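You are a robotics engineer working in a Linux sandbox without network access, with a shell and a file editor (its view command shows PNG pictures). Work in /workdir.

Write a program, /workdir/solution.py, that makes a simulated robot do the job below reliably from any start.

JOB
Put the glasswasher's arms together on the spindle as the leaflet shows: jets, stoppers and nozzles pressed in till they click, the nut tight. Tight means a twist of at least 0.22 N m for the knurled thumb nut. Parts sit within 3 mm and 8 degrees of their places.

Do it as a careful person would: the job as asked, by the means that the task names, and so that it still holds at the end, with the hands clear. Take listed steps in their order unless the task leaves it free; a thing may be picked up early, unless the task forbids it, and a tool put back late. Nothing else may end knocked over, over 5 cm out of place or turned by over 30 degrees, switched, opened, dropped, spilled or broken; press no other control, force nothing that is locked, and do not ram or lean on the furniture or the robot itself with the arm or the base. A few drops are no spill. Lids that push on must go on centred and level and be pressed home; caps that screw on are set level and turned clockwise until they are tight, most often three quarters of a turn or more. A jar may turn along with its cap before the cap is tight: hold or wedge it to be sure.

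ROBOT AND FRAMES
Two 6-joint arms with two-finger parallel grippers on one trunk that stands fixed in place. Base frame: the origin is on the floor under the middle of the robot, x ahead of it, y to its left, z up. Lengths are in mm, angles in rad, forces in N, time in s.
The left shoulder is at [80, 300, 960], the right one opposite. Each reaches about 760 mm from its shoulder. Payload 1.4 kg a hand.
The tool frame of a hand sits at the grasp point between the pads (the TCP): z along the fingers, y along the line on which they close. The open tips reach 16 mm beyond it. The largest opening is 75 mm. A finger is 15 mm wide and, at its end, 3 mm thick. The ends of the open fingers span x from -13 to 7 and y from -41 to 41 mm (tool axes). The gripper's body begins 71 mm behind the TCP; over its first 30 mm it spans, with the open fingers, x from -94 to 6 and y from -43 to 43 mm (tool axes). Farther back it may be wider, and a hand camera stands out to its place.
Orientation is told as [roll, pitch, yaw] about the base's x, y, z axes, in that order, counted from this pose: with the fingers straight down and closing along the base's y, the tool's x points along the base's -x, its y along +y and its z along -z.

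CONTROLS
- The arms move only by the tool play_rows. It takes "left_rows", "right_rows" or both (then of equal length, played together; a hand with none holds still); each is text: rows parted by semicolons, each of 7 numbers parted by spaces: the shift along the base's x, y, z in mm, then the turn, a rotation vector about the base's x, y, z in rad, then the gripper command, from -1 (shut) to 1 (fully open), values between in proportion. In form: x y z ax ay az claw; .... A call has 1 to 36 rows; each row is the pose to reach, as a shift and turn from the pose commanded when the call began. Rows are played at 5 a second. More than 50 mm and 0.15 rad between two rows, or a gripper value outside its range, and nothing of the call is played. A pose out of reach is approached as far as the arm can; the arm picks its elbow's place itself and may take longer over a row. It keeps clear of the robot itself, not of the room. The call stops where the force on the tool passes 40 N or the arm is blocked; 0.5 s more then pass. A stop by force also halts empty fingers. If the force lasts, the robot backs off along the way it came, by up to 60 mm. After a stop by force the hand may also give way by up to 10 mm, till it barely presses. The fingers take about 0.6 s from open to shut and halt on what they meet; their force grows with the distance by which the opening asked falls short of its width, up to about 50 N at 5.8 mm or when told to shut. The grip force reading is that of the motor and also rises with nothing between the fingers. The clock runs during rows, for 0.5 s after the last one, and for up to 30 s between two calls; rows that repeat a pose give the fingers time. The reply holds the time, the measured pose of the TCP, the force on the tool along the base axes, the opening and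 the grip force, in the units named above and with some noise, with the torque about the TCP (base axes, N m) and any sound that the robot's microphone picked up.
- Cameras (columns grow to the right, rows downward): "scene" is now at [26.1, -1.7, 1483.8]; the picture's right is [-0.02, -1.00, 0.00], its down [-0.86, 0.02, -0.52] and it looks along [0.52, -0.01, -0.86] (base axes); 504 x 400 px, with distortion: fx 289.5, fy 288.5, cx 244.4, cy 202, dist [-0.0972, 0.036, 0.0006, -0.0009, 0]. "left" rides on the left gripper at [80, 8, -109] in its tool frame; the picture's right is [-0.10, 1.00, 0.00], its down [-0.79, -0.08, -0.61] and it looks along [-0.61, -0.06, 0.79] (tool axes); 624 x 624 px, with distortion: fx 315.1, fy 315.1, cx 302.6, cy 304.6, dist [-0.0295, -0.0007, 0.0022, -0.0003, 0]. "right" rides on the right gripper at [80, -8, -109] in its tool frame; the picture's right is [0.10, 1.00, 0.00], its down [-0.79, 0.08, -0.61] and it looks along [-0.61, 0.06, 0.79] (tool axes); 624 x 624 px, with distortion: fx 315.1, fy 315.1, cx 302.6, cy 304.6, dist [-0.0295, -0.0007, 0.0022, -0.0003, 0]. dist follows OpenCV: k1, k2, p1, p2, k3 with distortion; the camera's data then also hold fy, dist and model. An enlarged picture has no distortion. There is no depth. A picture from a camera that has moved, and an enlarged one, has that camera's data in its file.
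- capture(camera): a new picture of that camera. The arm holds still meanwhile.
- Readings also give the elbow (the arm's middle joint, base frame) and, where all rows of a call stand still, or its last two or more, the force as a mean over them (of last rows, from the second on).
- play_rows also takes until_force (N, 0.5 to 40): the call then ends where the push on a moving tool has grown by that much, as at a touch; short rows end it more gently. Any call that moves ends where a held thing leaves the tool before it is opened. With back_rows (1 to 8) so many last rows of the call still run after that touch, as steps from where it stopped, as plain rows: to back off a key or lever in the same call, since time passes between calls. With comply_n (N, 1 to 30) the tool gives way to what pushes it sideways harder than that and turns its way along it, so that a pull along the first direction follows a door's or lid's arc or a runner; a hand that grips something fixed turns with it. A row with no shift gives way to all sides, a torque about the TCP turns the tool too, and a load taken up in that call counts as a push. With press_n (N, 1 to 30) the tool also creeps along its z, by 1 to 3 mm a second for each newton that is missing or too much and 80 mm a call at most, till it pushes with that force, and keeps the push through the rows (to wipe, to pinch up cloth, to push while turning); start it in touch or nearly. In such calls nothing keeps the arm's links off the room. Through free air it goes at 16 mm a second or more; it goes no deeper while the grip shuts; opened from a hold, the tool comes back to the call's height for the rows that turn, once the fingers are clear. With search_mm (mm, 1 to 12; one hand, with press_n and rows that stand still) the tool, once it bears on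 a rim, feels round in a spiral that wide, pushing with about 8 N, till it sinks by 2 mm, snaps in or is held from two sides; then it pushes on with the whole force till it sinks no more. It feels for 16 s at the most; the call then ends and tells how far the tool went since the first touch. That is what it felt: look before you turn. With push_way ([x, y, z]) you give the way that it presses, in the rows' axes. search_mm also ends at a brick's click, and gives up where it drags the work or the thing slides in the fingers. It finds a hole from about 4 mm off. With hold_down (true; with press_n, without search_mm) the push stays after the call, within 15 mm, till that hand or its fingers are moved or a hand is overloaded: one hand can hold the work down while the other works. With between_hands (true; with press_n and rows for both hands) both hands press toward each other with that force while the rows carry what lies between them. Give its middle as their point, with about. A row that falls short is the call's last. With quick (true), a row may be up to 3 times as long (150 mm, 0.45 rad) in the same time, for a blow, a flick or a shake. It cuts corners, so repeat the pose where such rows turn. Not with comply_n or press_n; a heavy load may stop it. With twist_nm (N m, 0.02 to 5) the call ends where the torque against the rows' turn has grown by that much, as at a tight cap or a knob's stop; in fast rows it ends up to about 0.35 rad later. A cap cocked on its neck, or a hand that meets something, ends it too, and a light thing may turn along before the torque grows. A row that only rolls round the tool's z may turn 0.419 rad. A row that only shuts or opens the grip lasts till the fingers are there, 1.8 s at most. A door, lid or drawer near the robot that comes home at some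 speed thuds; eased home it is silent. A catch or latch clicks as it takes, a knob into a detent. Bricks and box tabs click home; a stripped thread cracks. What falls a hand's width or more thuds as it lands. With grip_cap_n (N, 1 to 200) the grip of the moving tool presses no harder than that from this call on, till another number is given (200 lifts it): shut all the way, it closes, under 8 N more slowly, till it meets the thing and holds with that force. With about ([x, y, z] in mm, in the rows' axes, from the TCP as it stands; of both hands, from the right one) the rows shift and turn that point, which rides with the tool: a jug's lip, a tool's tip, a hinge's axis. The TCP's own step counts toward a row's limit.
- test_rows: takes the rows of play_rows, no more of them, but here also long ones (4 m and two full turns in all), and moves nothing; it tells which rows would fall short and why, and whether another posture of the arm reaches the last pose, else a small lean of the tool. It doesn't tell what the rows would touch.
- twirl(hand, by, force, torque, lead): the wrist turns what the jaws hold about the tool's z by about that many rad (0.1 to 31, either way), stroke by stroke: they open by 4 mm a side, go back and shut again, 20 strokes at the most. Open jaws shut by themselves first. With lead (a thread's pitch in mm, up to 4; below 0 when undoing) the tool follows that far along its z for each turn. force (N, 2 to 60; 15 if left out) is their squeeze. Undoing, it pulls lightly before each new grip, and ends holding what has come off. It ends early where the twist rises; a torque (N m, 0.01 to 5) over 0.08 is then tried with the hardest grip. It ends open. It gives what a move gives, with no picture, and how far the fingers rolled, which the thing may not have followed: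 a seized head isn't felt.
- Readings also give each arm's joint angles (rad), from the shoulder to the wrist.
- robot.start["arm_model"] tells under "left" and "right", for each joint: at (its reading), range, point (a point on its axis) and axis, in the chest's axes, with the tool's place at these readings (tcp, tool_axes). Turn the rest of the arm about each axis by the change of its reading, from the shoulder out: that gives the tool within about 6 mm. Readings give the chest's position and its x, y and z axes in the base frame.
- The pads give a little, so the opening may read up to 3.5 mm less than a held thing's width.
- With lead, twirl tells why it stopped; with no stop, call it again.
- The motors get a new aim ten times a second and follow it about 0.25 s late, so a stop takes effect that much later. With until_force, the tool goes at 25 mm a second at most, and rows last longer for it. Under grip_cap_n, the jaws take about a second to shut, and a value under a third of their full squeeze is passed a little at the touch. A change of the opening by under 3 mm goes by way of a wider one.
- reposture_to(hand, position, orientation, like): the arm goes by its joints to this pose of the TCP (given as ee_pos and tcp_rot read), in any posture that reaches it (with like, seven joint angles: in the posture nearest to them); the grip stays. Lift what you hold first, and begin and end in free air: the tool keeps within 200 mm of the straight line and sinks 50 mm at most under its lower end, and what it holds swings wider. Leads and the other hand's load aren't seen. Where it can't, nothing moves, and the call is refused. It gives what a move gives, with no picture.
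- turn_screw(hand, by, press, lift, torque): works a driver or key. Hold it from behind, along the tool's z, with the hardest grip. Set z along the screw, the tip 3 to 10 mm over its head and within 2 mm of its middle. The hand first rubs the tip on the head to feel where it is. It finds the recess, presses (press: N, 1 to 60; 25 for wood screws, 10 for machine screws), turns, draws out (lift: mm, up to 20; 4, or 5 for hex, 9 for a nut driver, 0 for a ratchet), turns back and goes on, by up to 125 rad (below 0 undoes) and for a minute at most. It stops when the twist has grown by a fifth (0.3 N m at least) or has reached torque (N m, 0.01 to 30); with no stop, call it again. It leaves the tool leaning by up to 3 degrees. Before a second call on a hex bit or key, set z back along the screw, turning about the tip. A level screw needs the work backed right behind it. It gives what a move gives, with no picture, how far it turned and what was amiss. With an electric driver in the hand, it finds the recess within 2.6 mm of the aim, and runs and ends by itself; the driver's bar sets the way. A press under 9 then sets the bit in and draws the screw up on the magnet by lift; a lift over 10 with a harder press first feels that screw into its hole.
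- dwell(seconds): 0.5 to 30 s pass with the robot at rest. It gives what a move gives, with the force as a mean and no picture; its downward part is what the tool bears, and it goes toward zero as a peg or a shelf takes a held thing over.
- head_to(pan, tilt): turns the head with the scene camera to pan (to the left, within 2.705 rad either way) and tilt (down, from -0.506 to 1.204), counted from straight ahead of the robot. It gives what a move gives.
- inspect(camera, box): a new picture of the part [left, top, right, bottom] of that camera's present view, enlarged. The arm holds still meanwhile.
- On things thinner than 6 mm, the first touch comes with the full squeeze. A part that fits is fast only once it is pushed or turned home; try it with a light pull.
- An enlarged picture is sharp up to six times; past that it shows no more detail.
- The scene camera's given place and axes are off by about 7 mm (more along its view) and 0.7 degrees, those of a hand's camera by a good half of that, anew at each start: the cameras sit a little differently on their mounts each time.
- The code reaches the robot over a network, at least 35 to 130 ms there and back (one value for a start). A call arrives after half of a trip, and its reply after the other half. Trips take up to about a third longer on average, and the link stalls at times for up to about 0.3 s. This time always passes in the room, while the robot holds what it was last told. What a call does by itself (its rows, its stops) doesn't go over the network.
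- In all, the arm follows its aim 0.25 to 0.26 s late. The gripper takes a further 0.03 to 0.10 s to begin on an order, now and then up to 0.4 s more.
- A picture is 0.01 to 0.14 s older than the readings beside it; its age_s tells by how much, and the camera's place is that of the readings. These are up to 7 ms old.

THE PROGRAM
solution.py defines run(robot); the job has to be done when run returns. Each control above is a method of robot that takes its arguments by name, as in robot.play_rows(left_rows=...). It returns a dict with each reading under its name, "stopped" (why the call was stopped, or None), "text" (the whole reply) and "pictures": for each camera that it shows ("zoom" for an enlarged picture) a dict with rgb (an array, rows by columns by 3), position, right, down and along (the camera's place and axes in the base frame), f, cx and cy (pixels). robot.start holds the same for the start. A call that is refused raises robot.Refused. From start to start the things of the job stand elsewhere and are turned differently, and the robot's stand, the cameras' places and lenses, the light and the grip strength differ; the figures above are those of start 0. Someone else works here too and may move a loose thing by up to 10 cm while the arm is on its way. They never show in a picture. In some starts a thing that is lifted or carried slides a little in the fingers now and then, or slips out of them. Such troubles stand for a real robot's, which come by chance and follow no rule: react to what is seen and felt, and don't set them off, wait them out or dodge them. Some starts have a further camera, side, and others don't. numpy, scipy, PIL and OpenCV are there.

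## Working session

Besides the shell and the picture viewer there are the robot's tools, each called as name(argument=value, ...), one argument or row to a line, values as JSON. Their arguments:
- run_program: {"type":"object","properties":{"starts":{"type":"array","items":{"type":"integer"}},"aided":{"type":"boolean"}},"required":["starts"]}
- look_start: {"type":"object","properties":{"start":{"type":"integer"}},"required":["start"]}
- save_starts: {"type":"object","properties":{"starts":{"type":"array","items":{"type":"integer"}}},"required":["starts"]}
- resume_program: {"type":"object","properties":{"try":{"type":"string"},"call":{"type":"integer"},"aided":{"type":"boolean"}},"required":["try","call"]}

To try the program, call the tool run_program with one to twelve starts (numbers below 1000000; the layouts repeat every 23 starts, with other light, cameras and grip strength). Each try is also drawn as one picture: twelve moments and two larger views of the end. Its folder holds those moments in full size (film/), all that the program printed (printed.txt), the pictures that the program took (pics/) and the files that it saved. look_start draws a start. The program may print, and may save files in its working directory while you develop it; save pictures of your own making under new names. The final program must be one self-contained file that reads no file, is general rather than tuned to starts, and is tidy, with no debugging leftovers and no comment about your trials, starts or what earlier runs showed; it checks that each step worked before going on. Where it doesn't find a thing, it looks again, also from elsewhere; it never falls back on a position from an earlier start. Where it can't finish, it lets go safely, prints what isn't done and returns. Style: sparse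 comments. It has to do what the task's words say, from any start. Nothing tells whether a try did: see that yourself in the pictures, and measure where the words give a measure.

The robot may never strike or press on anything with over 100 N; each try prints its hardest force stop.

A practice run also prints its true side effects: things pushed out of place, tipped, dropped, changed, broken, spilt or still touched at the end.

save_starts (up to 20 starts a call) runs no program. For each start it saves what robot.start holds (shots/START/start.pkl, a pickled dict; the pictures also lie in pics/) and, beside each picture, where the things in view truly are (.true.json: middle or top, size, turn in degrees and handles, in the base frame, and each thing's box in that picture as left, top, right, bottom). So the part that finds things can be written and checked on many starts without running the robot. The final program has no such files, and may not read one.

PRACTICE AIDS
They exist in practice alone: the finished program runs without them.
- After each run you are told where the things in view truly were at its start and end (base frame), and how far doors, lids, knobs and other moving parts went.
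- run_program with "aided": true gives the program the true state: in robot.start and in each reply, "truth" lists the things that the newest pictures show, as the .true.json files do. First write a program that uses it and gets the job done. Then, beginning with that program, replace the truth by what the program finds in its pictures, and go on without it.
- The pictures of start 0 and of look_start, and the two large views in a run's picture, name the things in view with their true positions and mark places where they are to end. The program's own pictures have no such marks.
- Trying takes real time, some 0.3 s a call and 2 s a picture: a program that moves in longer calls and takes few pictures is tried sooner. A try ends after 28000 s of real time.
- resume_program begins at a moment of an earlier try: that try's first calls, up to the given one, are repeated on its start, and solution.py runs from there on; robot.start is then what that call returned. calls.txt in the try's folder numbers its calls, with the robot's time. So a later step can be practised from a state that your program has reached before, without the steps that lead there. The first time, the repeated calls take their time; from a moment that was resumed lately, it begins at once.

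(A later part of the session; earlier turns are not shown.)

```bash
cd /workdir; cat src/e_*.py src/f_*.py src/g_*.py
```

```text
def smooth_step(values, low, high):
    return np.clip((values - low) / (high - low), 0, 1)


def likeness(rgb, colour, white):
    """How much each pixel looks like the named colour, from 0 to 1."""
    r, g, b = np.moveaxis((rgb + np.float32(6)) / white, -1, 0)
    top, low = np.maximum(np.maximum(r, g), b), np.minimum(np.minimum(r, g), b)
    if colour == "blue":
        return smooth_step(b / r, 1.25, 1.7)
    if colour == "red":
        return smooth_step(r / np.maximum(g, b), 1.75, 2.3) * smooth_step(g / b, 1.7, 1.35)
    if colour == "yellow":
        return smooth_step(g / b, 1.45, 1.95) * smooth_step(r / g, 1.95, 1.6)
    if colour == "green":
        return smooth_step(g / np.maximum(r, b), 1.08, 1.3)
    if colour == "black":
        return smooth_step(r / b, 1.26, 1.1) * smooth_step(top / low, 1.5, 1.3) * smooth_step(top, 1.75, 1.3)
    if colour == "white":
        return smooth_step(top / low, 1.3, 1.15) * smooth_step(low, 1.5, 2.1)
    return smooth_step(r / g, 1.19, 1.1) * smooth_step(top / low, 1.55, 1.35) * smooth_step(low, .8, 1.15)


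def resample(corners, pixels, spacing):
    """Even samples along a closed polygon: points in space and their directions."""
    lengths = norm(np.roll(pixels, -1, 0) - pixels) + 1e-6
    ends = np.cumsum(lengths)
    count = int(np.clip(ends[-1] / spacing, 12, 400))
    along = (np.arange(count) + .5) * ends[-1] / count
    index = np.searchsorted(ends, along)
    steps = (np.roll(corners, -1, 0) - corners)[index]
    return corners[index] + steps * (1 - (ends[index] - along) / lengths[index])[:, None], unit(steps)


def outline(picture, solids, pose, hidden_by=(), spacing=5.):
    """The edges that a thing shows: points and directions in its own frame, and their colours."""
    eye = apply(inverse(pose), picture.eye)
    found = []
    for solid in solids:
        local = picture.local(apply(pose, solid.points))
        if local[:, 2].min() < 15 or solid.colour is None:
            continue
        flat = (local[:, :2] / local[:, 2:] * picture.f).astype(np.float32)
        hull = cv2.convexHull(flat, returnPoints=False).ravel()
        curves = [(solid.points[hull], flat[hull], solid.colour)]
        for r, z, x, y in solid.rims + solid.fine_rims * (picture.f > 600):
            if eye[2] - z > 5:
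                ring = circle(r, z, x, y)
                curves.append((ring, picture.project(apply(pose, ring)), ""))
        for number, (corners, pixels, colour) in enumerate(curves):
            points, ways = resample(corners, pixels, spacing)
            pixels = picture.project(apply(pose, points))
            keep = picture.shows(pixels, 6)
            if picture.blocked is not None:
                keep &= sample(picture.blocked, pixels[None])[0] == 0
            if number == 1 and picture.f > 600:  # the near side of a bore lies behind its lip
                rays = unit(eye - points)
                keep &= (rays * unit((points - solid.centre) * [1, 1, 0])).sum(1) < rays[:, 2]
            for other in solids:
                if other is not solid and keep.any():
                    keep &= other.crossing(eye, points) > (1e9 if other.colour == colour else 1.002)
            found.append((points[keep], ways[keep], np.full(keep.sum(), colour, object)))
    if not found:
        return np.zeros((0, 3)), np.zeros((0, 3)), np.zeros(0, object)
    points, ways, colours = map(np.concatenate, zip(*found))
    keep = in_sight(picture, apply(pose, points), hidden_by)
    return points[keep], ways[keep], colours[keep]


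def in_sight(picture, points, hidden_by):
    keep = np.ones(len(points), bool)
    for solids, pose in hidden_by:
        back = inverse(pose)
        eye, local = apply(back, picture.eye), apply(back, points)
        for solid in solids:
            keep &= solid.crossing(eye, local) > 1
    return keep


def find_edges(picture, points, ways, colours, reach):
    """Looks across each edge for the likeliest step: its pixel, the normal and its strength."""
    pixels = picture.project(points)
    along = unit(picture.project(points + .2 * ways) - pixels)
    normals = np.c_[along[:, 1], -along[:, 0]]
    step = max(.5, reach / 20)
    offsets = np.arange(-reach - 8 * step, reach + 8.1 * step, step)
    lines = pixels[:, None] + offsets[:, None] * normals[:, None]
    profile = np.mean([sample(picture.rgb, lines + k * along[:, None]) for k in (-1.5, 0, 1.5)], 0, np.float32)
    slope = ndimage.gaussian_filter1d(profile, max(.8 / step, 1.), axis=1, order=1)
    strength = norm(slope) / step
    weight = np.sqrt(strength / (profile.mean(-1) + 30))
    for colour in set(colours) - {""}:
        rows = colours == colour
        inside = ndimage.uniform_filter1d(likeness(profile[rows], colour, picture.white), 3, axis=1)
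        weight[rows] *= .15 + np.maximum(np.roll(inside, 4, 1) - np.roll(inside, -4, 1), 0)
    if picture.blocked is not None:
        weight *= sample(picture.blocked, lines) == 0
    peak = (strength >= np.roll(strength, 1, 1)) & (strength > np.roll(strength, -1, 1)) & (np.abs(offsets) <= reach)
    score = weight * peak * np.exp(-.5 * (offsets / reach) ** 2)
    best = np.clip(score.argmax(1), 1, len(offsets) - 2)
    rows = np.arange(len(best))
    a, b, c = (strength[rows, best + k] for k in (-1, 0, 1))
    shift = offsets[best] + step * np.clip(.5 * (a - c) / np.minimum(a - 2 * b + c, -1e-6), -.5, .5)
    return pixels + shift[:, None] * normals, normals, smooth_step(score[rows, best], .03, .16)


def fit_pose(views, solids, pose, spread, reaches, pivot=(0, 0, 0), prior=None):
    """Fits a thing's pose to its edges in several pictures.

    views holds (picture, what hides it) pairs, spread the prior's deviations (shift of the pivot, then
    turn), and reaches the search widths in mm. Returns the pose, the share of its edges that are seen
    where they belong, and the covariance.
    """
    prior = pose if prior is None else prior
    spread = np.asarray(spread, float)
    stiffness = np.linalg.inv(spread) if spread.ndim == 2 else np.diag(spread ** -2.)
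    hinge = frame(position=pivot)
    share, hessian = 0., stiffness
    for reach in reaches:
        edges = []
        for picture, hidden_by in views:
            scale = picture.f / max(picture.local(apply(pose, pivot))[2], 60)
            points, ways, colours = outline(picture, solids, pose, hidden_by)
            if len(points) > 5:
                width = max(reach * scale, 2.)
                found = find_edges(picture, apply(pose, points), ways @ pose[:3, :3].T, colours, width)
                edges.append((picture, points, width, max(1., .3 * scale), *found))
        if not edges:
            return pose, 0., np.linalg.inv(stiffness)
        for softness in (.6, .35, .25, .2):
            centre = apply(pose, pivot)
            hessian, gradient = stiffness.copy(), stiffness @ gap(pose @ hinge, prior @ hinge)
            good = total = 0
            for picture, points, width, near, pixels, normals, strength in edges:
                world = apply(pose, points)
                local = picture.local(world)
                miss = ((picture.project(world) - pixels) * normals).sum(1)
                slope = np.c_[normals, -(normals * local[:, :2]).sum(1) / local[:, 2]] * (picture.f / local[:, 2:])
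                slope = slope @ picture.pose[:3, :3].T
                jacobian = np.c_[slope, np.cross(world - centre, slope)]
                weight = strength / (1 + (miss / max(softness * width, .6 * near)) ** 2) ** 2
                weight /= (.5 * near) ** 2 * (4 + len(points) / 25)
                hessian += jacobian.T * weight @ jacobian
                gradient += jacobian.T @ (weight * miss)
                good, total = good + strength @ np.exp(-.8 * (miss / near) ** 2), total + len(points)
            step = -np.linalg.solve(hessian, gradient)
            pose = moved(pose @ hinge, step[:3], step[3:]) @ inverse(hinge)
            share = good / total
    return pose, share, np.linalg.inv(hessian)


def close_fit(view, solids, pose, spread, pivot, depth=1.5):
    """Fits a pose in a close-up: from the expected one and, unless that fits well, from others round it.

    The apparent size tells the distance only to within depth, so the expected pose has its say in that.
    """
    spread = np.diag(spread) if np.ndim(spread) == 1 else spread
    views, hinge, ray = [view], frame(position=pivot), unit(apply(pose, pivot) - view[0].eye)
    covariance = spread @ spread.T
    weights = np.linalg.solve(covariance[:3, :3], ray)
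    covariance[:3, :3] += 2 * depth ** 2 * np.outer(ray, ray)
    lever = max(norm(solid.points - pivot).max() for solid in solids)
    best = fit_pose(views, solids, pose, covariance, (1.2, .8, .6), pivot)[:2]
    offsets = sorted(spread.T, key=lambda offset: -norm(offset[:3]) - lever * norm(offset[3:]))[:4]
    for offset in [np.zeros(6)] + [sign * offset for offset in offsets for sign in (-2, 2)]:
        if best[1] > .82:
            break
        start = moved(pose @ hinge, offset[:3], offset[3:]) @ inverse(hinge)
        found = fit_pose(views, solids, start, covariance, (2.5, 1.4, .8, .6), pivot, pose)[:2]
        if found[1] > best[1] + .04:
            best = found
    shift = apply(best[0], pivot) - apply(pose, pivot)
    note("    by size", shift @ weights / (ray @ weights))  #dev
    return moved(best[0], -ray * (shift @ weights) / (ray @ weights + depth ** -2)), best[1]


def covered(picture, things=(), grow=5):
    """Mask of the pixels that the gripper, or one of these (solids, pose) pairs, may cover."""
    mask = np.zeros(picture.rgb.shape[:2], np.uint8)
    for solids, pose in [(gripper(picture.opening)[:-2], picture.tool), *things]:
        for solid in solids:
            points = apply(pose, solid.points)
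            points = points[picture.local(points)[:, 2] > 5]
            if len(points):
                cv2.fillConvexPoly(mask, cv2.convexHull(picture.project(points).round().astype(np.int32)), 1)
    return cv2.dilate(mask, np.ones((2 * grow + 1,) * 2, np.uint8))


def gripper_grey(picture):
    """The gripper's colour, which serves as the reference for neutral grey and for brightness."""
    patch = [(x, side * (picture.opening / 2 + y), z) for side in (-1, 1)
             for x, y, z in ((5, 9, -35), (5, 12, -45), (5, 18, -45), (5, 14, -40))]
    return np.median(sample(picture.rgb, picture.project(apply(picture.tool, patch))[None])[0], 0) + np.float32(6)


def fit_fingers(chain, pictures):
    """Finds where the fingers truly are from the one thing that all of a hand's pictures share."""
    still = copy(pictures[0])
    still.rgb = np.median([picture.rgb for picture in pictures], 0).astype(np.uint8)
    still.white = gripper_grey(still)
    cover = [([box((-150, 30), (-80, 80), (-44, -95), None)], still.tool)]
    tool, share, _ = fit_pose([(still, cover)], gripper(still.opening)[:4], still.tool,
                              vec(3, 3, 3, .005, .005, .005), (6, 4, 2, 1, .7))
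    if share > .4:
        chain.grip = chain.grip @ inverse(still.tool) @ tool
    return share


def keypoints(picture):
    sift = cv2.SIFT_create(1500, contrastThreshold=.015, enable_precise_upscale=True)
    free = 1 - covered(picture, grow=16)
    points, descriptors = sift.detectAndCompute(cv2.cvtColor(picture.rgb, cv2.COLOR_RGB2GRAY), free)
    small = [k for k, point in enumerate(points) if point.size < 14]
    if len(small) < 2:
        return np.zeros((0, 2)), np.zeros((0, 128), np.float32)
    descriptors = descriptors[small]
    return np.array([points[k].pt for k in small]), np.sqrt(descriptors / descriptors.sum(1, keepdims=True))


def match_keypoints(pictures):
    """All keypoints (picture, pixel) and the index pairs of those that look alike."""
    features = [keypoints(picture) for picture in pictures]
    first = np.cumsum([0] + [len(f[0]) for f in features])
    pairs = []
    for i, (_, one) in enumerate(features):
        for j, (_, other) in enumerate(features[:i]):
            if not len(one) or not len(other):
                continue
            alike = one @ other.T
            rows, best = np.arange(len(one)), alike.argmax(1)
            top, mutual = alike[rows, best], alike.argmax(0)[best] == rows
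            alike[rows, best] = 0
            good = mutual & (1 - top < .66 * (1 - alike.max(1)))
            pairs.append(np.c_[first[i] + rows[good], first[j] + best[good]])
    owners = np.repeat(np.arange(len(pictures)), np.diff(first))
    return owners, np.vstack([p.normalise(f[0]) for p, f in zip(pictures, features) if len(f[0])]), np.vstack(pairs)


class Calibration:
    """Adjusts both arms' errors, and a small deviation of each picture, to what the pictures show."""

    DEVIATION = vec(.5, .5, .5, .09 * DEG, .09 * DEG, .09 * DEG)

    def __init__(self, chains, pictures):
        self.chains, self.pictures = chains, pictures
        self.count = len(Chain.MEAN)
        self.mean = np.r_[Chain.MEAN, Chain.MEAN, np.zeros(6 * len(pictures))]
        spread = np.r_[Chain.SPREAD, Chain.SPREAD, np.tile(self.DEVIATION, len(pictures))]
        covariance = np.diag(spread ** 2)
        heights = [2, self.count + 2]
        covariance[np.ix_(heights, heights)] += 15 ** 2
        self.stiffness = np.linalg.inv(covariance)
        self.state = self.mean.copy()
        self.owners, self.seen, self.pairs = match_keypoints(pictures)
        self.update()

    def update(self):
        n = self.count
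        self.slopes = np.c_[np.zeros((6 * len(self.pictures), 2 * n)), np.eye(6 * len(self.pictures))]
        for k, (side, chain) in enumerate(self.chains.items()):
            chain.errors = self.state[k * n:k * n + n]
            for i, picture in enumerate(self.pictures):
                if picture.side == side:
                    pose, self.slopes[6 * i:6 * i + 6, k * n:k * n + n] = chain.true_camera(picture)
                    own = self.state[2 * n + 6 * i:2 * n + 6 * i + 6]
                    picture.pose = moved(pose, own[:3], own[3:])
                    picture.tool = picture.pose @ inverse(pose) @ chain.true_tool(picture.joints, picture.play)
        self.poses = np.array([picture.pose for picture in self.pictures])

    def step(self, hessian, gradient):
        total = self.slopes.T @ hessian @ self.slopes + self.stiffness
        change = -np.linalg.solve(total, self.slopes.T @ gradient + self.stiffness @ (self.state - self.mean))
        self.state = self.state + change
        self.update()
        return self.slopes @ change

    def rays(self, owners, seen):
        return unit(np.einsum("nij,nj->ni", self.poses[owners, :3, :3], np.c_[seen, np.ones(len(seen))]))

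    def pair_misses(self):
        """By what angle the two rays of each pair miss each other, and its derivatives."""
        a, b = self.owners[self.pairs.T]
        u, v = self.rays(self.owners, self.seen)[self.pairs.T]
        base = self.poses[b, :3, 3] - self.poses[a, :3, 3]
        normal = np.cross(u, v)
        by_u, by_v = np.cross(u, np.cross(v, base)), np.cross(v, np.cross(base, u))
        scale = np.sqrt(norm(by_u) ** 2 + norm(by_v) ** 2) + 1e-6
        miss = (normal * base).sum(1) / scale
        by_base = normal / scale[:, None] - (miss / norm(base) ** 2)[:, None] * base
        ahead = ((np.cross(base, v) * normal).sum(1) > 0) & ((np.cross(base, u) * normal).sum(1) > 0)
        return miss, np.c_[-by_base, by_u / scale[:, None], by_base, by_v / scale[:, None]], ahead

    def align_pairs(self):
        columns = (6 * self.owners[self.pairs][:, :, None] + np.arange(6)).ravel()
        for tolerance in (.06, .04, .03, .02, .014, .01, .007, .005, .003, .002, .0015):
            miss, slopes, ahead = self.pair_misses()
            root = ahead / (1 + (miss / tolerance) ** 2) / max(.002, 1.5 * tolerance)
            jacobian = sparse.csr_matrix(((slopes * root[:, None]).ravel(), columns, np.arange(0, slopes.size + 1, 12)),
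                                         (len(miss), 6 * len(self.pictures)))
            self.step((jacobian.T @ jacobian).toarray(), jacobian.T @ (miss * root))

    def tracks(self):
        miss, _, ahead = self.pair_misses()
        pairs = self.pairs[ahead & (np.abs(miss) < .003)]
        graph = sparse.coo_matrix((np.ones(len(pairs)), pairs.T), (len(self.owners),) * 2)
        labels = connected_components(graph, directed=False)[1]
        keys, counts = np.unique(labels * 1000 + self.owners, return_counts=True)
        keep = (np.bincount(labels)[labels] >= 2) & ~np.isin(labels, keys[counts > 1] // 1000)
        return self.owners[keep], np.unique(labels[keep], return_inverse=True)[1], self.seen[keep]

    def adjust(self):
        """Bundle adjustment."""
        owners, ids, seen = self.tracks()
        points = meeting_points(self.poses[owners, :3, 3], self.rays(owners, seen), ids)
        rows = np.arange(0, 2 * len(ids) + 1)
        for tolerance in (3, 2, 1.2, .8, .6, .5, .5):
            axes, lever = self.poses[owners, :3, :3], points[ids] - self.poses[owners, :3, 3]
            local = np.einsum("nji,nj->ni", axes, lever)
            depth = np.maximum(local[:, 2:], 30)
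            miss = 315 * (local[:, :2] / depth - seen)
            root = (local[:, 2] > 60) / (1 + (norm(miss) / (2 * tolerance)) ** 2) / .4
            slope = np.concatenate([np.broadcast_to(np.eye(2), (len(ids), 2, 2)), -(local[:, :2] / depth)[..., None]], 2)
            slope = slope @ axes.transpose(0, 2, 1) * (315 * root / depth[:, 0])[:, None, None]
            miss = (miss * root[:, None]).ravel()
            by_camera = sparse.csr_matrix((np.concatenate([-slope, slope @ skew(lever)], 2).ravel(),
                                           np.repeat(6 * owners[:, None] + np.arange(6), 2, 0).ravel(), 6 * rows),
                                          (len(miss), 6 * len(self.pictures)))
            by_point = sparse.csr_matrix((slope.ravel(), np.repeat(3 * ids[:, None] + np.arange(3), 2, 0).ravel(), 3 * rows))
            blocks = np.tile(1e-5 * np.eye(3), (len(points), 1, 1))
            np.add.at(blocks, ids, slope.transpose(0, 2, 1) @ slope)
            pull = by_point.T @ miss
            loose = sparse.bsr_matrix((np.linalg.inv(blocks), np.arange(len(points)), np.arange(len(points) + 1)))
            link = by_camera.T @ by_point
            change = self.step((by_camera.T @ by_camera - link @ loose @ link.T).toarray(),
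                               by_camera.T @ miss - link @ (loose @ pull))
            points -= (loose @ (pull + link.T @ change)).reshape(-1, 3)


def meeting_points(origins, rays, ids):
    across = np.eye(3) - rays[:, :, None] * rays[:, None]
    left, right = np.tile(1e-9 * np.eye(3), (ids.max() + 1, 1, 1)), np.zeros((ids.max() + 1, 3, 1))
    np.add.at(left, ids, across)
    np.add.at(right, ids, across @ origins[..., None])
    return np.linalg.solve(left, right)[..., 0]


class Arm:
    """Moves one arm. Each motor trails its command by a lag of friction, and each link its motor by some play."""

    STIFFNESS = vec(80, 80, 80, 10, 10, 10)  # N m per rad
    BAND = vec(6, 22, 15, 14, 10, 11) / 1000

    def __init__(self, robot, side):
        self.robot, self.side = robot, side
        self.chain = Chain(robot.start["arm_model"][side], np.array(robot.start["chest position"]))
        self.ahead, self.behind = self.BAND.copy(), -self.BAND  # the lags, which are learnt on the way
        self.motors = np.array(robot.start[side + "_joint angles"])[JOINTS]
        self.claw, self.play, self.bend, self.lost, self.heard = 1., np.zeros(6), 0., False, ""
        self.weight, self.spot = 0., np.zeros(3)  # what the tool carries, and where on it that and any push act
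        self.read(robot.start)
        self.aim = self.motors

    @property
    def slack(self):
        return np.maximum(-self.chain.errors[46:], 1e-5)

    @property
    def q(self):
        return self.motors - self.slack * self.play

    @property
    def pose(self):
        return self.chain.true_tool(self.q)

    def pass_through(self, motors):
        self.play = np.clip(self.play + (motors - self.motors) / self.slack, -1, 1)
        self.motors = motors

    def read(self, reply):
        roll, pitch, yaw = reply[self.side + "_tcp_rot"]
        axes = turn(yaw * UP) @ turn([0, pitch, 0]) @ turn([roll, 0, 0]) @ TOOL_DOWN
        joints = np.array(reply[self.side + "_joint angles"])[JOINTS]
        finer = self.chain.solve(frame(axes, reply[self.side + "_ee_pos"]))
        self.pass_through(joints if finer is None or np.abs(finer - joints).max() > .05 else finer)
        self.opening = reply[self.side + "_opening"]
        self.force = np.array(reply.get(self.side + "_mean force", reply[self.side + "_ft_force"]))
        self.torque = np.array(reply[self.side + "_torque"])
        self.heard += str(reply.get("heard") or "")
        self.reply = reply

    def wait(self, seconds):
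        self.read(self.robot.dwell(seconds=seconds))

    def send(self, aims, claw=None, **options):
        """Plays commanded joint angles as rows; tells why the call was stopped, if it was."""
        self.claw = self.claw if claw is None else claw
        for first in range(0, len(aims), 36):
            origin = self.chain.forward(self.aim)
            rows = [[*gap(self.chain.forward(aim), origin), self.claw] for aim in aims[first:first + 36]]
            text = "; ".join(" ".join(f"{value:.5f}" for value in row) for row in rows)
            self.read(self.robot.play_rows(**{self.side + "_rows": text}, **options))
            self.aim = aims[first + len(rows) - 1]
            self.lost |= any("out of reach" in key for key in self.reply)
            if self.reply["stopped"]:
                self.aim, self.bend, self.lost = self.motors, 0., True
                break
        return self.reply["stopped"]

    def resync(self):
        """After a stop the command is no longer known; this sets it anew."""
        if self.lost:
            pose = self.chain.forward(self.motors)
            angles = Rotation.from_matrix(pose[:3, :3] @ TOOL_DOWN).as_euler("xyz")
            try:
                self.robot.reposture_to(hand=self.side, position=pose[:3, 3].tolist(), orientation=angles.tolist(),
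                                        like=np.insert(self.motors, 2, 0).tolist())
                self.aim, self.bend, self.lost = self.motors, 0., False
                self.wait(.5)
            except self.robot.Refused:
                pass

    def rows_to(self, start, end, step):
        """Even joint steps in which the tool goes no farther than step."""
        count = int(np.abs(end - start)[:3].max() / .12) + 1
        while True:
            path = np.linspace(start, end, count + 1)
            poses = [self.chain.forward(q) for q in path]
            worst = max(max(norm(g[:3]) / step, norm(g[3:]) / .14) for g in map(gap, poses[1:], poses))
            if worst <= 1:
                return list(path[1:])
            count = max(count + 1, int(count * worst))

    def follow(self, path, step=45., rest=2, pause=False, free=True, push=0., **options):
        """Takes the links through these angles, each led by its lag, and eases out. A joint that stays is unloaded."""
        self.resync()
        aims, start, last, way = [self.aim], self.motors, self.q, np.zeros(6)
        for q in path:
            moves = np.abs(q - last) > .0007
            if pause and not moves.any() and q is not path[-1]:
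                continue
            way, last = np.where(moves, np.sign(q - last), way), np.where(moves, q, last)
            lead = np.select([way > 0, way < 0], [self.ahead, self.behind], (self.ahead + self.behind) / 2)
            bend = self.bending(q) * (self.weight - push)
            if len(aims) == 1 and step < 45:
                aims += self.rows_to(self.aim, start + .85 * lead + (self.bend if push else bend), 45.)
            elif pause and len(aims) > 1:
                aims += [aims[-1]]
            motors = np.where(way, last + self.slack * way, start)
            aims += self.rows_to(aims[-1], motors + lead + bend, step)
            if q is not path[-1]:
                self.pass_through(motors)
        aims[-1:] = [aims[-1] + share * (aims[-2] - aims[-1]) for share in (.4, .1, 0)]
        self.bend = bend
        stopped = self.send(aims[1:] + aims[-1:] * rest, **options)
        lag = self.aim - self.motors - bend
        LAGS.append((self.side, start, self.motors, way, lag, step, free, self.ahead.copy(), self.behind.copy()))  #dev
        if free and not self.lost:
            slid = (np.abs(self.motors - start) > .003) | (way * lag > way * lead)
            learn = .4 * slid * (way * lag > 0) * (np.abs(lag) < 3 * self.BAND)
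            self.ahead += learn * (way > 0) * (lag - self.ahead)
            self.behind += learn * (way < 0) * (lag - self.behind)
        return stopped

    def jacobian(self, point, q=None):
        _, axes, points, _ = self.chain.true_walk(self.q if q is None else q, 0.)
        return np.c_[np.cross(axes, point - points), axes].T

    def near_angles(self, goal, point):
        """Angles that bring a point of the tool to its place at the goal and spare the wrist small changes."""
        q = self.chain.reach(goal, -.02)
        if q is None:
            raise Trouble("out of reach")
        spared = (np.abs(q - self.q) < .012) & (np.arange(6) >= 4)
        q = np.where(spared, self.q, q)
        miss = apply(goal, point) - apply(self.chain.true_tool(q), point)
        q[:3] += np.linalg.solve(self.jacobian(apply(goal, point), q)[:3, :3], miss)
        return q

    def nudge(self, goal, point=(0, 0, 0), step=3., **options):
        return self.follow([self.near_angles(goal, point)], step, **options)

    def swing(self, place, q=None):
        """How a place on the tool moves with the base, the shoulder and the wrist's pitch."""
        return self.jacobian(place, q)[:3, [0, 1, 3]]

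    def line_up(self, point, target, within, tries=6):
        """Trims base and wrist till a swing of the shoulder alone would take a point of the tool to the target."""
        for left in range(tries, -1, -1):
            place = apply(self.pose, point)
            slopes = self.swing(place)
            change = np.linalg.solve(slopes, target - place)
            misses = np.abs(change) * norm(np.cross(slopes.T, unit(slopes[:, 1])))
            note("    line_up", misses * np.sign(change), "height", place[2] - target[2])  #dev
            if misses.max() < within * (1.5 - left / tries / 2) or not left:
                return misses.max()
            change *= misses > .6 * within
            height = (place + slopes @ change - target)[2]
            change[1] = (5 - height) / slopes[2, 1] * (height < 2.5)
            self.follow([self.q + np.insert(change, [2, 3, 3], 0)], 6., 1)

    def swing_by(self, point, rise, **options):
        """Raises or lowers a point of the tool with the shoulder alone."""
        self.follow([self.q + np.eye(6)[1] * rise / self.swing(apply(self.pose, point))[2, 1]], 5., 1, **options)

    def bending(self, q):
        """How far each joint yields to a newton that pushes the spot up."""
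        return self.jacobian(apply(self.chain.true_tool(q), self.spot), q)[2] / self.STIFFNESS / 1000

    def give(self):
        """How far the spot then yields."""
        return 1000 * self.bending(self.q) ** 2 @ self.STIFFNESS

    def push(self, goal, force):
        """Bears down with a force, bending each joint just as far as that takes."""
        return self.follow([self.near_angles(goal, self.spot)], 12., free=False, push=force)

    def relax(self):
        """Takes the command back to where the joints are, so that the tool presses no more."""
        self.follow([self.q], 20., 1, free=False)

    def line(self, end, start=None, step=15.):
        """Joint angles along a straight line of the true tool."""
        start = self.pose if start is None else start
        whole = gap(end, start)
        count = int(max(norm(whole[:3]) / step, norm(whole[3:]) / .1)) + 1
        path = [self.chain.reach(moved(start, *np.split(whole * k / count, 2)), -.02) for k in range(1, count + 1)]
        if any(q is None for q in path):
            raise Trouble("out of reach")
        return path

    def glide(self, end, step=20., **options):
        return self.follow(self.line(end, step=step), step, **options)

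    def set_opening(self, opening, **options):
        self.send([self.aim] * 2, float(np.clip(opening / 37.5 - 1, -1, 1)), **options)

    def look(self, window=None):
        """A picture of the hand camera, or of a window of its view."""
        if window is None:
            data = self.robot.capture(camera=self.side)["pictures"][self.side]
        else:
            data = self.robot.inspect(camera=self.side, box=window)["pictures"]["zoom"]
        picture = Picture(data, self.side, self.motors, self.play, self.opening)
        self.chain.place(picture)
        return picture
```

```bash
cd /workdir; cat src/h_*.py src/i_*.py src/j_*.py
```

```text
class Thing:
    def __init__(self, kind, pose):
        self.kind, self.pose = kind, pose
        self.fitted = False

    @property
    def middle(self):
        return apply(self.pose, self.kind.centre)

    @property
    def upright(self):
        return tilt_of(self.pose) < 25 * DEG

    def distance(self, points, within=30.):
        """Each point's distance from the thing, exact only up to within."""
        local = apply(inverse(self.pose), points)
        result = np.full(len(points), within)
        near = np.flatnonzero((np.abs(local - self.kind.centre) < self.kind.half + within).all(1))
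        if len(near):
            local = local[near]
            low, high = local.min(0) - within, local.max(0) + within
            for solid in self.kind.solids:
                if (solid.low < high).all() and (solid.high > low).all():
                    result[near] = np.minimum(result[near], solid.distance(local))
        return result


class Scene:
    """What is known of the things on the table."""

    def __init__(self, things=None):
        self.things = [Thing(PLATFORM, np.eye(4))] if things is None else things

    def of(self, *kinds):
        return [thing for thing in self.things if thing.kind in kinds]

    def loose(self, *kinds):
        return [thing for thing in self.of(*kinds or PARTS) if not thing.fitted]

    def without(self, *things):
        return Scene([thing for thing in self.things if thing not in things])

    def plus(self, *things):
        return Scene(self.things + list(things))

    def ground(self, points):
        """Height of the table, the stand's plates or the rack under each point."""
        height = np.full(points.shape[:-1], TABLE)
        for thing in self.of(STAND, RACK):
            local = apply(inverse(thing.pose), points)[..., :2]
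            for solid in thing.kind.solids[:2]:
                height[(np.abs(local) < solid.high[:2]).all(-1)] = TABLE + solid.high[2]
        return height

    def clearance(self, points, berth=0., within=15., table=True):
        """The least distance of these points from the table and the things, less their berth."""
        gaps = np.minimum(points[:, 2] - TABLE, within) if table else np.full(len(points), within)
        low, high = points.min(0), points.max(0)
        for thing in self.things:
            centre = apply(thing.pose, thing.kind.centre)
            reach = np.abs(thing.pose[:3, :3]) @ thing.kind.half + within
            if (centre - reach < high).all() and (centre + reach > low).all():
                gaps = np.minimum(gaps, thing.distance(points, within))
        return (gaps - berth).min()

    def views(self, pictures, point, radius, most=6):
        """The nearest pictures that show this place, each with what may stand in the way."""
        views = []
        for picture in sorted(pictures, key=lambda p: norm(p.eye - point)):
            depth = picture.local(point)[2]
            if depth < 40 or not picture.shows(picture.project(point), 8 - max(radius - 25, 0) * picture.f / depth):
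                continue
            hiding = [(gripper(picture.opening)[:-2], picture.tool)]
            ray = np.linspace(picture.eye, point, 60)
            hiding += [(thing.kind.solids, thing.pose) for thing in self.things
                       if thing.distance(ray, radius + 6).min() < radius + 5]
            around = point + vec((0, 0, 4), (.6, 0, 0), (-.6, 0, 0), (0, .6, 0), (0, -.6, 0)) * [radius, radius, 1]
            if in_sight(picture, around, hiding).sum() >= 3:
                views.append((picture, hiding))
            if len(views) == most:
                break
        return views


class Overhead:
    """What several pictures agree on, seen from above."""

    CELL = 2.5

    def __init__(self, pictures, low=(240, -780), high=(900, 700)):
        self.pictures = pictures
        self.xs, self.ys = (np.arange(a, b, self.CELL) for a, b in zip(low, high))
        self.grid = np.stack(np.broadcast_arrays(self.xs[:, None], self.ys, TABLE), -1)

    def colours(self, heights, names, hiding=()):
        """For each colour, how much the places at these heights show of it."""
        points = self.grid.copy()
        points[..., 2] = heights
        total, weights = np.zeros((len(names),) + points.shape[:2]), np.full(points.shape[:2], 1e-4)
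        for picture in self.pictures:
            pixels = picture.project(points)
            rays = picture.eye - points
            seen = picture.shows(pixels) & (picture.local(points)[..., 2] > 40)
            seen &= sample(covered(picture, hiding, 3), pixels) == 0
            weight = rays[seen][:, 2] / norm(rays[seen]) ** 2
            rgb = sample(picture.rgb, pixels)[seen]
            weights[seen] += weight
            for layer, name in zip(total, names):
                layer[seen] += weight * likeness(rgb, name, picture.white)
        return dict(zip(names, (total / weights).astype(np.float32)))

    def stencil(self, kind, yaw):
        """Positive on a thing's footprint and negative in a band round it."""
        half = int((kind.radius + 20) / self.CELL)
        inside = np.zeros((2 * half + 1,) * 2, np.uint8)
        solids = [box((0, 45), kind.half[1] * vec(-1, 1), (0, 1), None)] if kind is LEAFLET else kind.solids[:2]
        for solid in solids:
            corners = apply(level((0, 0, 0), yaw), solid.points)[:, 1::-1] / self.CELL + half
            cv2.fillConvexPoly(inside, cv2.convexHull((corners * 8).round().astype(np.int32)), 1, shift=3)
        distance = cv2.distanceTransform(1 - inside, cv2.DIST_L2, 3) * self.CELL
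        band = (distance > 4) & (distance < 15)
        if kind is LEAFLET:
            band[half + 12:] = False
        return (inside / inside.sum() - band / band.sum()).astype(np.float32)

    def places(self, kind, layer, count):
        """The likeliest places of a kind of thing, best first, as level poses."""
        span = {STAND: 90, RACK: 90, LEAFLET: 24}.get(kind, 0 if kind.round else 90)
        yaws = np.arange(-span, span + 1, 3) * DEG
        best, best_yaw = np.full(layer.shape, -1., np.float32), np.zeros(layer.shape)
        for yaw in yaws:
            score = cv2.filter2D(layer, -1, self.stencil(kind, yaw), borderType=cv2.BORDER_CONSTANT)
            best_yaw[score > best] = yaw
            best = np.maximum(best, score)
        peaks = np.argwhere((best == ndimage.maximum_filter(best, 7 if kind.round else 15)) & (best > .12))
        peaks = sorted(map(tuple, peaks), key=lambda cell: -best[cell])[:count]
        return [(level(self.grid[cell], best_yaw[cell]), best[cell]) for cell in peaks]


def slack(kind, pose, shift, height=.7):
    """How far a thing may lie from this pose of rest: shift, then turn."""
    if not kind.round:
        return vec(shift, shift, height, height / 200, height / 200, .05)
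    if abs(pose[2, 2]) < .7:
        return vec(shift, shift, height, .06, .06, .3)
    tilt = .1 if pose[2, 3] > TABLE + 9 and pose[2, 2] > 0 else .01
    return vec(shift, shift, height + 10 * tilt, tilt, tilt, .001)


def rests(kind, place, scene):
    """The poses in which a round part may rest near a place, the usual ones first."""
    under = scene.ground(place[None])[0]
    grounds = sorted(set(scene.ground(place + circle(9, 0))) | {under}, key=lambda ground: abs(ground - under))
    feet = [np.r_[place[:2], ground] for ground in grounds]
    poses = [level(foot - kind.stem * UP) for foot in feet if kind.stem and foot[2] > TABLE + 10]
    poses += [level(foot) for foot in feet]
    if kind.stem or kind is NUT:
        poses.append(flipped(kind, level(feet[0])))
    if kind is not BUSH:
        poses += [lying_at(kind, feet[0], yaw) for yaw in np.arange(0, 180 if kind is SLEEVE else 360, 36) * DEG]
    return poses


def filling(views, kind, pose):
    """Share of the thing's silhouettes that has its colour."""
    points = apply(pose, kind.centre + .7 * (kind.skin[kind.skin[:, 2] > kind.waist[0]] - kind.centre))
    if kind is NUT:
        points = apply(pose, circle(12, kind.height))
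    shares = []
    for picture, hiding in views:
        pixels = picture.project(points)
        keep = picture.shows(pixels) & in_sight(picture, points, hiding)
        if keep.any():
            shares.append(likeness(sample(picture.rgb, pixels[keep][None]), kind.colour, picture.white).mean())
    return np.mean(shares) if shares else 0.


def identify(kind, place, scene, pictures, height=.7):
    """The pose of rest near a place that best fits the pictures, and how well it does."""
    if not kind.round:
        views = scene.views(pictures, apply(place, kind.centre), kind.radius * .7, 8)
        return fit_pose(views, kind.solids, place, slack(kind, place, 8, height), (9, 6, 4, 2, 1.5))[:2]
    middle = apply(place, kind.centre)
    views = scene.views(pictures, np.r_[middle[:2], scene.ground(middle[None])[0] + kind.height / 2], kind.radius + 3)
    best, best_share = place, 0.
    for start in rests(kind, middle, scene):
        if best_share > .8 and abs(start[2, 2]) < .7 <= abs(best[2, 2]):
            break
        spread = slack(kind, start, 4, height)
        pose, share, _ = fit_pose(views, kind.solids, start, spread, (5, 3, 1.5), kind.centre)
        share -= .01 * ((apply(pose, kind.centre) - apply(start, kind.centre))[2] / spread[2]) ** 2
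        share -= .04 * (start[2, 2] < .7)
        if share > best_share and filling(views, kind, pose) > .4:
            best, best_share = pose, share
        elif best_share == 0 and abs(start[2, 2]) < .7 and filling(views, kind, pose) < .2:
            break
    return best, best_share


def find_things(scene, overhead, kinds, height=.7):
    """Adds to the scene what it lacks of these kinds, as far as the pictures show it."""
    def add(kind, layer):
        missing = kind.count - len(scene.of(kind))
        found = []
        for place, score in overhead.places(kind, layer, missing + 2 + 2 * kind.round):
            if kind is LEAFLET:
                place = place @ LEAFLET_LEAN
            elif any(thing.distance(place[None, :3, 3] + {RACK: 24, STAND: 14}.get(thing.kind, 10) * UP)[0] < 2
                     for thing in scene.things):
                continue
            pose, share = identify(kind, place, scene, overhead.pictures, height)
            found.append((share + score / 2, share, Thing(kind, pose)))
            if sum(share > .5 for _, share, _ in found) >= missing:
                break
        for _, share, thing in sorted(found, key=lambda entry: -entry[0]):
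            apart = all(norm(thing.middle - other.middle) > 12 for other in scene.things)
            if share > .25 and apart and len(scene.of(kind)) < kind.count:
                thing.share = share  #dev
                scene.things.append(thing)

    def hiding(supports):
        return [(thing.kind.solids if supports or thing.kind not in (STAND, RACK) else thing.kind.solids[2:], thing.pose)
                for thing in scene.things]

    lacking = [kind for kind in kinds if len(scene.of(kind)) < kind.count]
    for kind in lacking:
        if not kind.round:
            level_of = {STAND: 5, RACK: 20, LEAFLET: 5}.get(kind, 16)
            add(kind, overhead.colours(TABLE + level_of, [kind.colour], hiding(True))[kind.colour])
    for kind in lacking:
        if kind.round:
            heights = scene.ground(overhead.grid) + (17 if kind is NUT else 11)
            add(kind, overhead.colours(heights, [kind.colour], hiding(kind in (NUT, BUSH)))[kind.colour])


def levelling(scene):
    """The change of frame that sets the things' feet on a level table."""
    feet = np.array([thing.pose[:3, 3] for thing in scene.things
                     if thing.upright and thing.kind not in (LEAFLET, PLATFORM)])
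    ground = np.array([TABLE if not thing.kind.round else scene.ground(thing.pose[None, :3, 3])[0]
                       for thing in scene.things if thing.upright and thing.kind not in (LEAFLET, PLATFORM)])
    centre = feet.mean(0)
    basis, off = np.c_[np.ones(len(feet)), (feet - centre)[:, :2]], feet[:, 2] - ground
    plane = vec(np.median(off), 0, 0)
    for tolerance in (4, 2, 1, 1):
        weights = 4 * (ground < TABLE + 10) / (1 + ((basis @ plane - off) / tolerance) ** 2) ** 2
        plane = np.linalg.solve(basis.T * weights @ basis + np.diag([1e-3, 4e4, 4e4]), basis.T @ (weights * off))
    rotation = tip_onto(unit(vec(-plane[1], -plane[2], 1)), UP)
    return frame(rotation, centre - rotation @ centre - plane[0] * UP)


class Hand(Arm):
    """An arm that knows what it holds and keeps clear of the things in the scene."""

    def __init__(self, robot, side):
        super().__init__(robot, side)
        self.held = self.hold = self.lens = None  # hold: the held thing's pose in the tool frame
        self.pinch, self.width = np.zeros(3), 60.
        self.home = frame(tool_axes(0, 0), [260, SIDES[side] * 480, 1000])

    def send(self, aims, claw=None, **options):
        stopped = super().send(aims, claw, **options)
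        if self.held and (self.opening < self.width - 5 or "left the tool" in str(stopped)):
            raise Missing(self.release())
        return stopped

    def take(self, thing, hold, pinch, width):
        self.held, self.hold, self.pinch, self.width = thing, hold, pinch, width
        self.spot = hold[:3, 3]

    def release(self):
        thing, self.held, self.weight = self.held, None, 0.
        thing.pose = self.pose @ self.hold
        return thing

    def clearance(self, scene, tool, opening, q=None, within=15., table=True):
        points, ways, berth = gripper_skin()
        room = scene.clearance(apply(tool, points + opening * ways), berth, within + 4, table)
        if q is None:
            return room
        joints = self.chain.walk(q)[2]
        wrist = [joints[3], (joints[2] + 3 * joints[3]) / 4, joints[4] + 20 * unit(joints[4] - joints[5])]
        return min(room, scene.clearance(np.array(wrist), 50., within + 50))

    def room_at(self, scene, q, within=25.):
        tool = self.chain.true_tool(q)
        room = self.clearance(scene, tool, self.opening, q, within)
        if self.held:
            room = min(room, scene.clearance(apply(tool @ self.hold, self.held.kind.skin), 0., within))
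        return room

    def lifted(self, q, height):
        """Angles for the tool raised to a height, drawn toward the shoulder if need be."""
        pose = self.chain.true_tool(q)
        if pose[2, 3] > height - 5:
            return q
        inward = unit((self.chain.shoulder - pose[:3, 3]) * [1, 1, 0])
        for back in (0, 15, 35, 60, 90):
            raised = self.chain.reach(moved(pose, (height - pose[2, 3]) * UP + back * inward), .01)
            if raised is not None:
                return raised
        return None

    def is_clear(self, scene, path):
        """Whether a path keeps its distance, which may taper toward both ends."""
        lever = 100 + (self.held.kind.radius if self.held else 0)
        samples = [path[0]]
        for a, b in zip(path, path[1:]):
            step = gap(self.chain.forward(b), self.chain.forward(a))
            length = max(norm(step[:3]) + lever * norm(step[3:]), 250 * np.abs(b - a)[:3].max())
            samples += list(np.linspace(a, b, int(length / 12) + 2)[1:])
        tools = np.array([self.chain.forward(q)[:3, 3] for q in samples])
        first, last = (self.room_at(scene, q) - 1.5 for q in (path[0], path[-1]))
        wanted = np.minimum(16, np.minimum(first + .06 * norm(tools - tools[0]), last + .06 * norm(tools - tools[-1])))
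        order = np.argsort(np.arange(len(samples)) % 4, kind="stable")
        return all(self.room_at(scene, samples[k]) >= wanted[k] for k in order)

    def routes(self, goal):
        yield [goal]
        start, end = (self.chain.true_tool(q)[:3, 3] for q in (self.q, goal))
        for height in (820, 860, 905, 950, 1000):
            up, over = self.lifted(self.q, height), self.lifted(goal, height)
            if up is None or over is None or height < min(start[2], end[2]) + 5:
                continue
            yield [up, over, goal]
            for share in (1., .5, 0.):
                tucked = (up + over) / 2 if share == .5 else (up if share else over).copy()
                tucked[0], tucked[5] = (up[0] + over[0]) / 2, up[5] + (1 - share) * (over[5] - up[5])
                pose = self.chain.true_tool(tucked)
                pose[:3, 3] += 90 * unit((self.chain.shoulder - pose[:3, 3]) * [1, 1, 0])
                if (tucked := self.chain.reach(pose)) is not None:
                    yield [up, tucked, over, goal]

    def travel(self, scene, pose):
        """Goes to a pose by the lowest way that is clear."""
        self.resync()
        goal = self.chain.reach(pose, -.01)
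        if goal is None:
            raise Trouble("out of reach")
        scene = scene.without(self.held)
        for route in self.routes(goal):
            if self.is_clear(scene, [self.q, *route]):
                if self.follow(route, 40., pause=True):
                    raise Trouble("stopped on the way")
                return
        raise Trouble("no clear way")

    def settle_at(self, goal, point=(0, 0, 0), within=.6, tries=4):
        """Nudges till a point of the tool is where it would be at the goal; tells the miss that is left."""
        for _ in range(tries):
            if norm(apply(goal, point) - apply(self.pose, point)) < within:
                break
            self.nudge(goal, point)
        return apply(self.pose, point) - apply(goal, point)

    def look(self, window=None):
        picture = super().look(window)
        if self.lens is not None:
            picture.white = self.lens.white
        return picture

    def camera_at(self, tool):
        """What the camera would be with the tool at this pose."""
        camera = copy(self.lens)
        camera.pose, camera.tool = tool @ inverse(self.lens.tool) @ self.lens.pose, tool
        return camera

    def zoom(self, point, radius):
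        camera = self.camera_at(self.pose)
        half = np.clip(radius * camera.f / max(camera.local(point)[2], 1), 52, 300)
        centre = np.clip(camera.project(point), half, camera.size - 1 - half)
        return self.look([int(value) for value in (*(centre - half), *(centre + half))])
```

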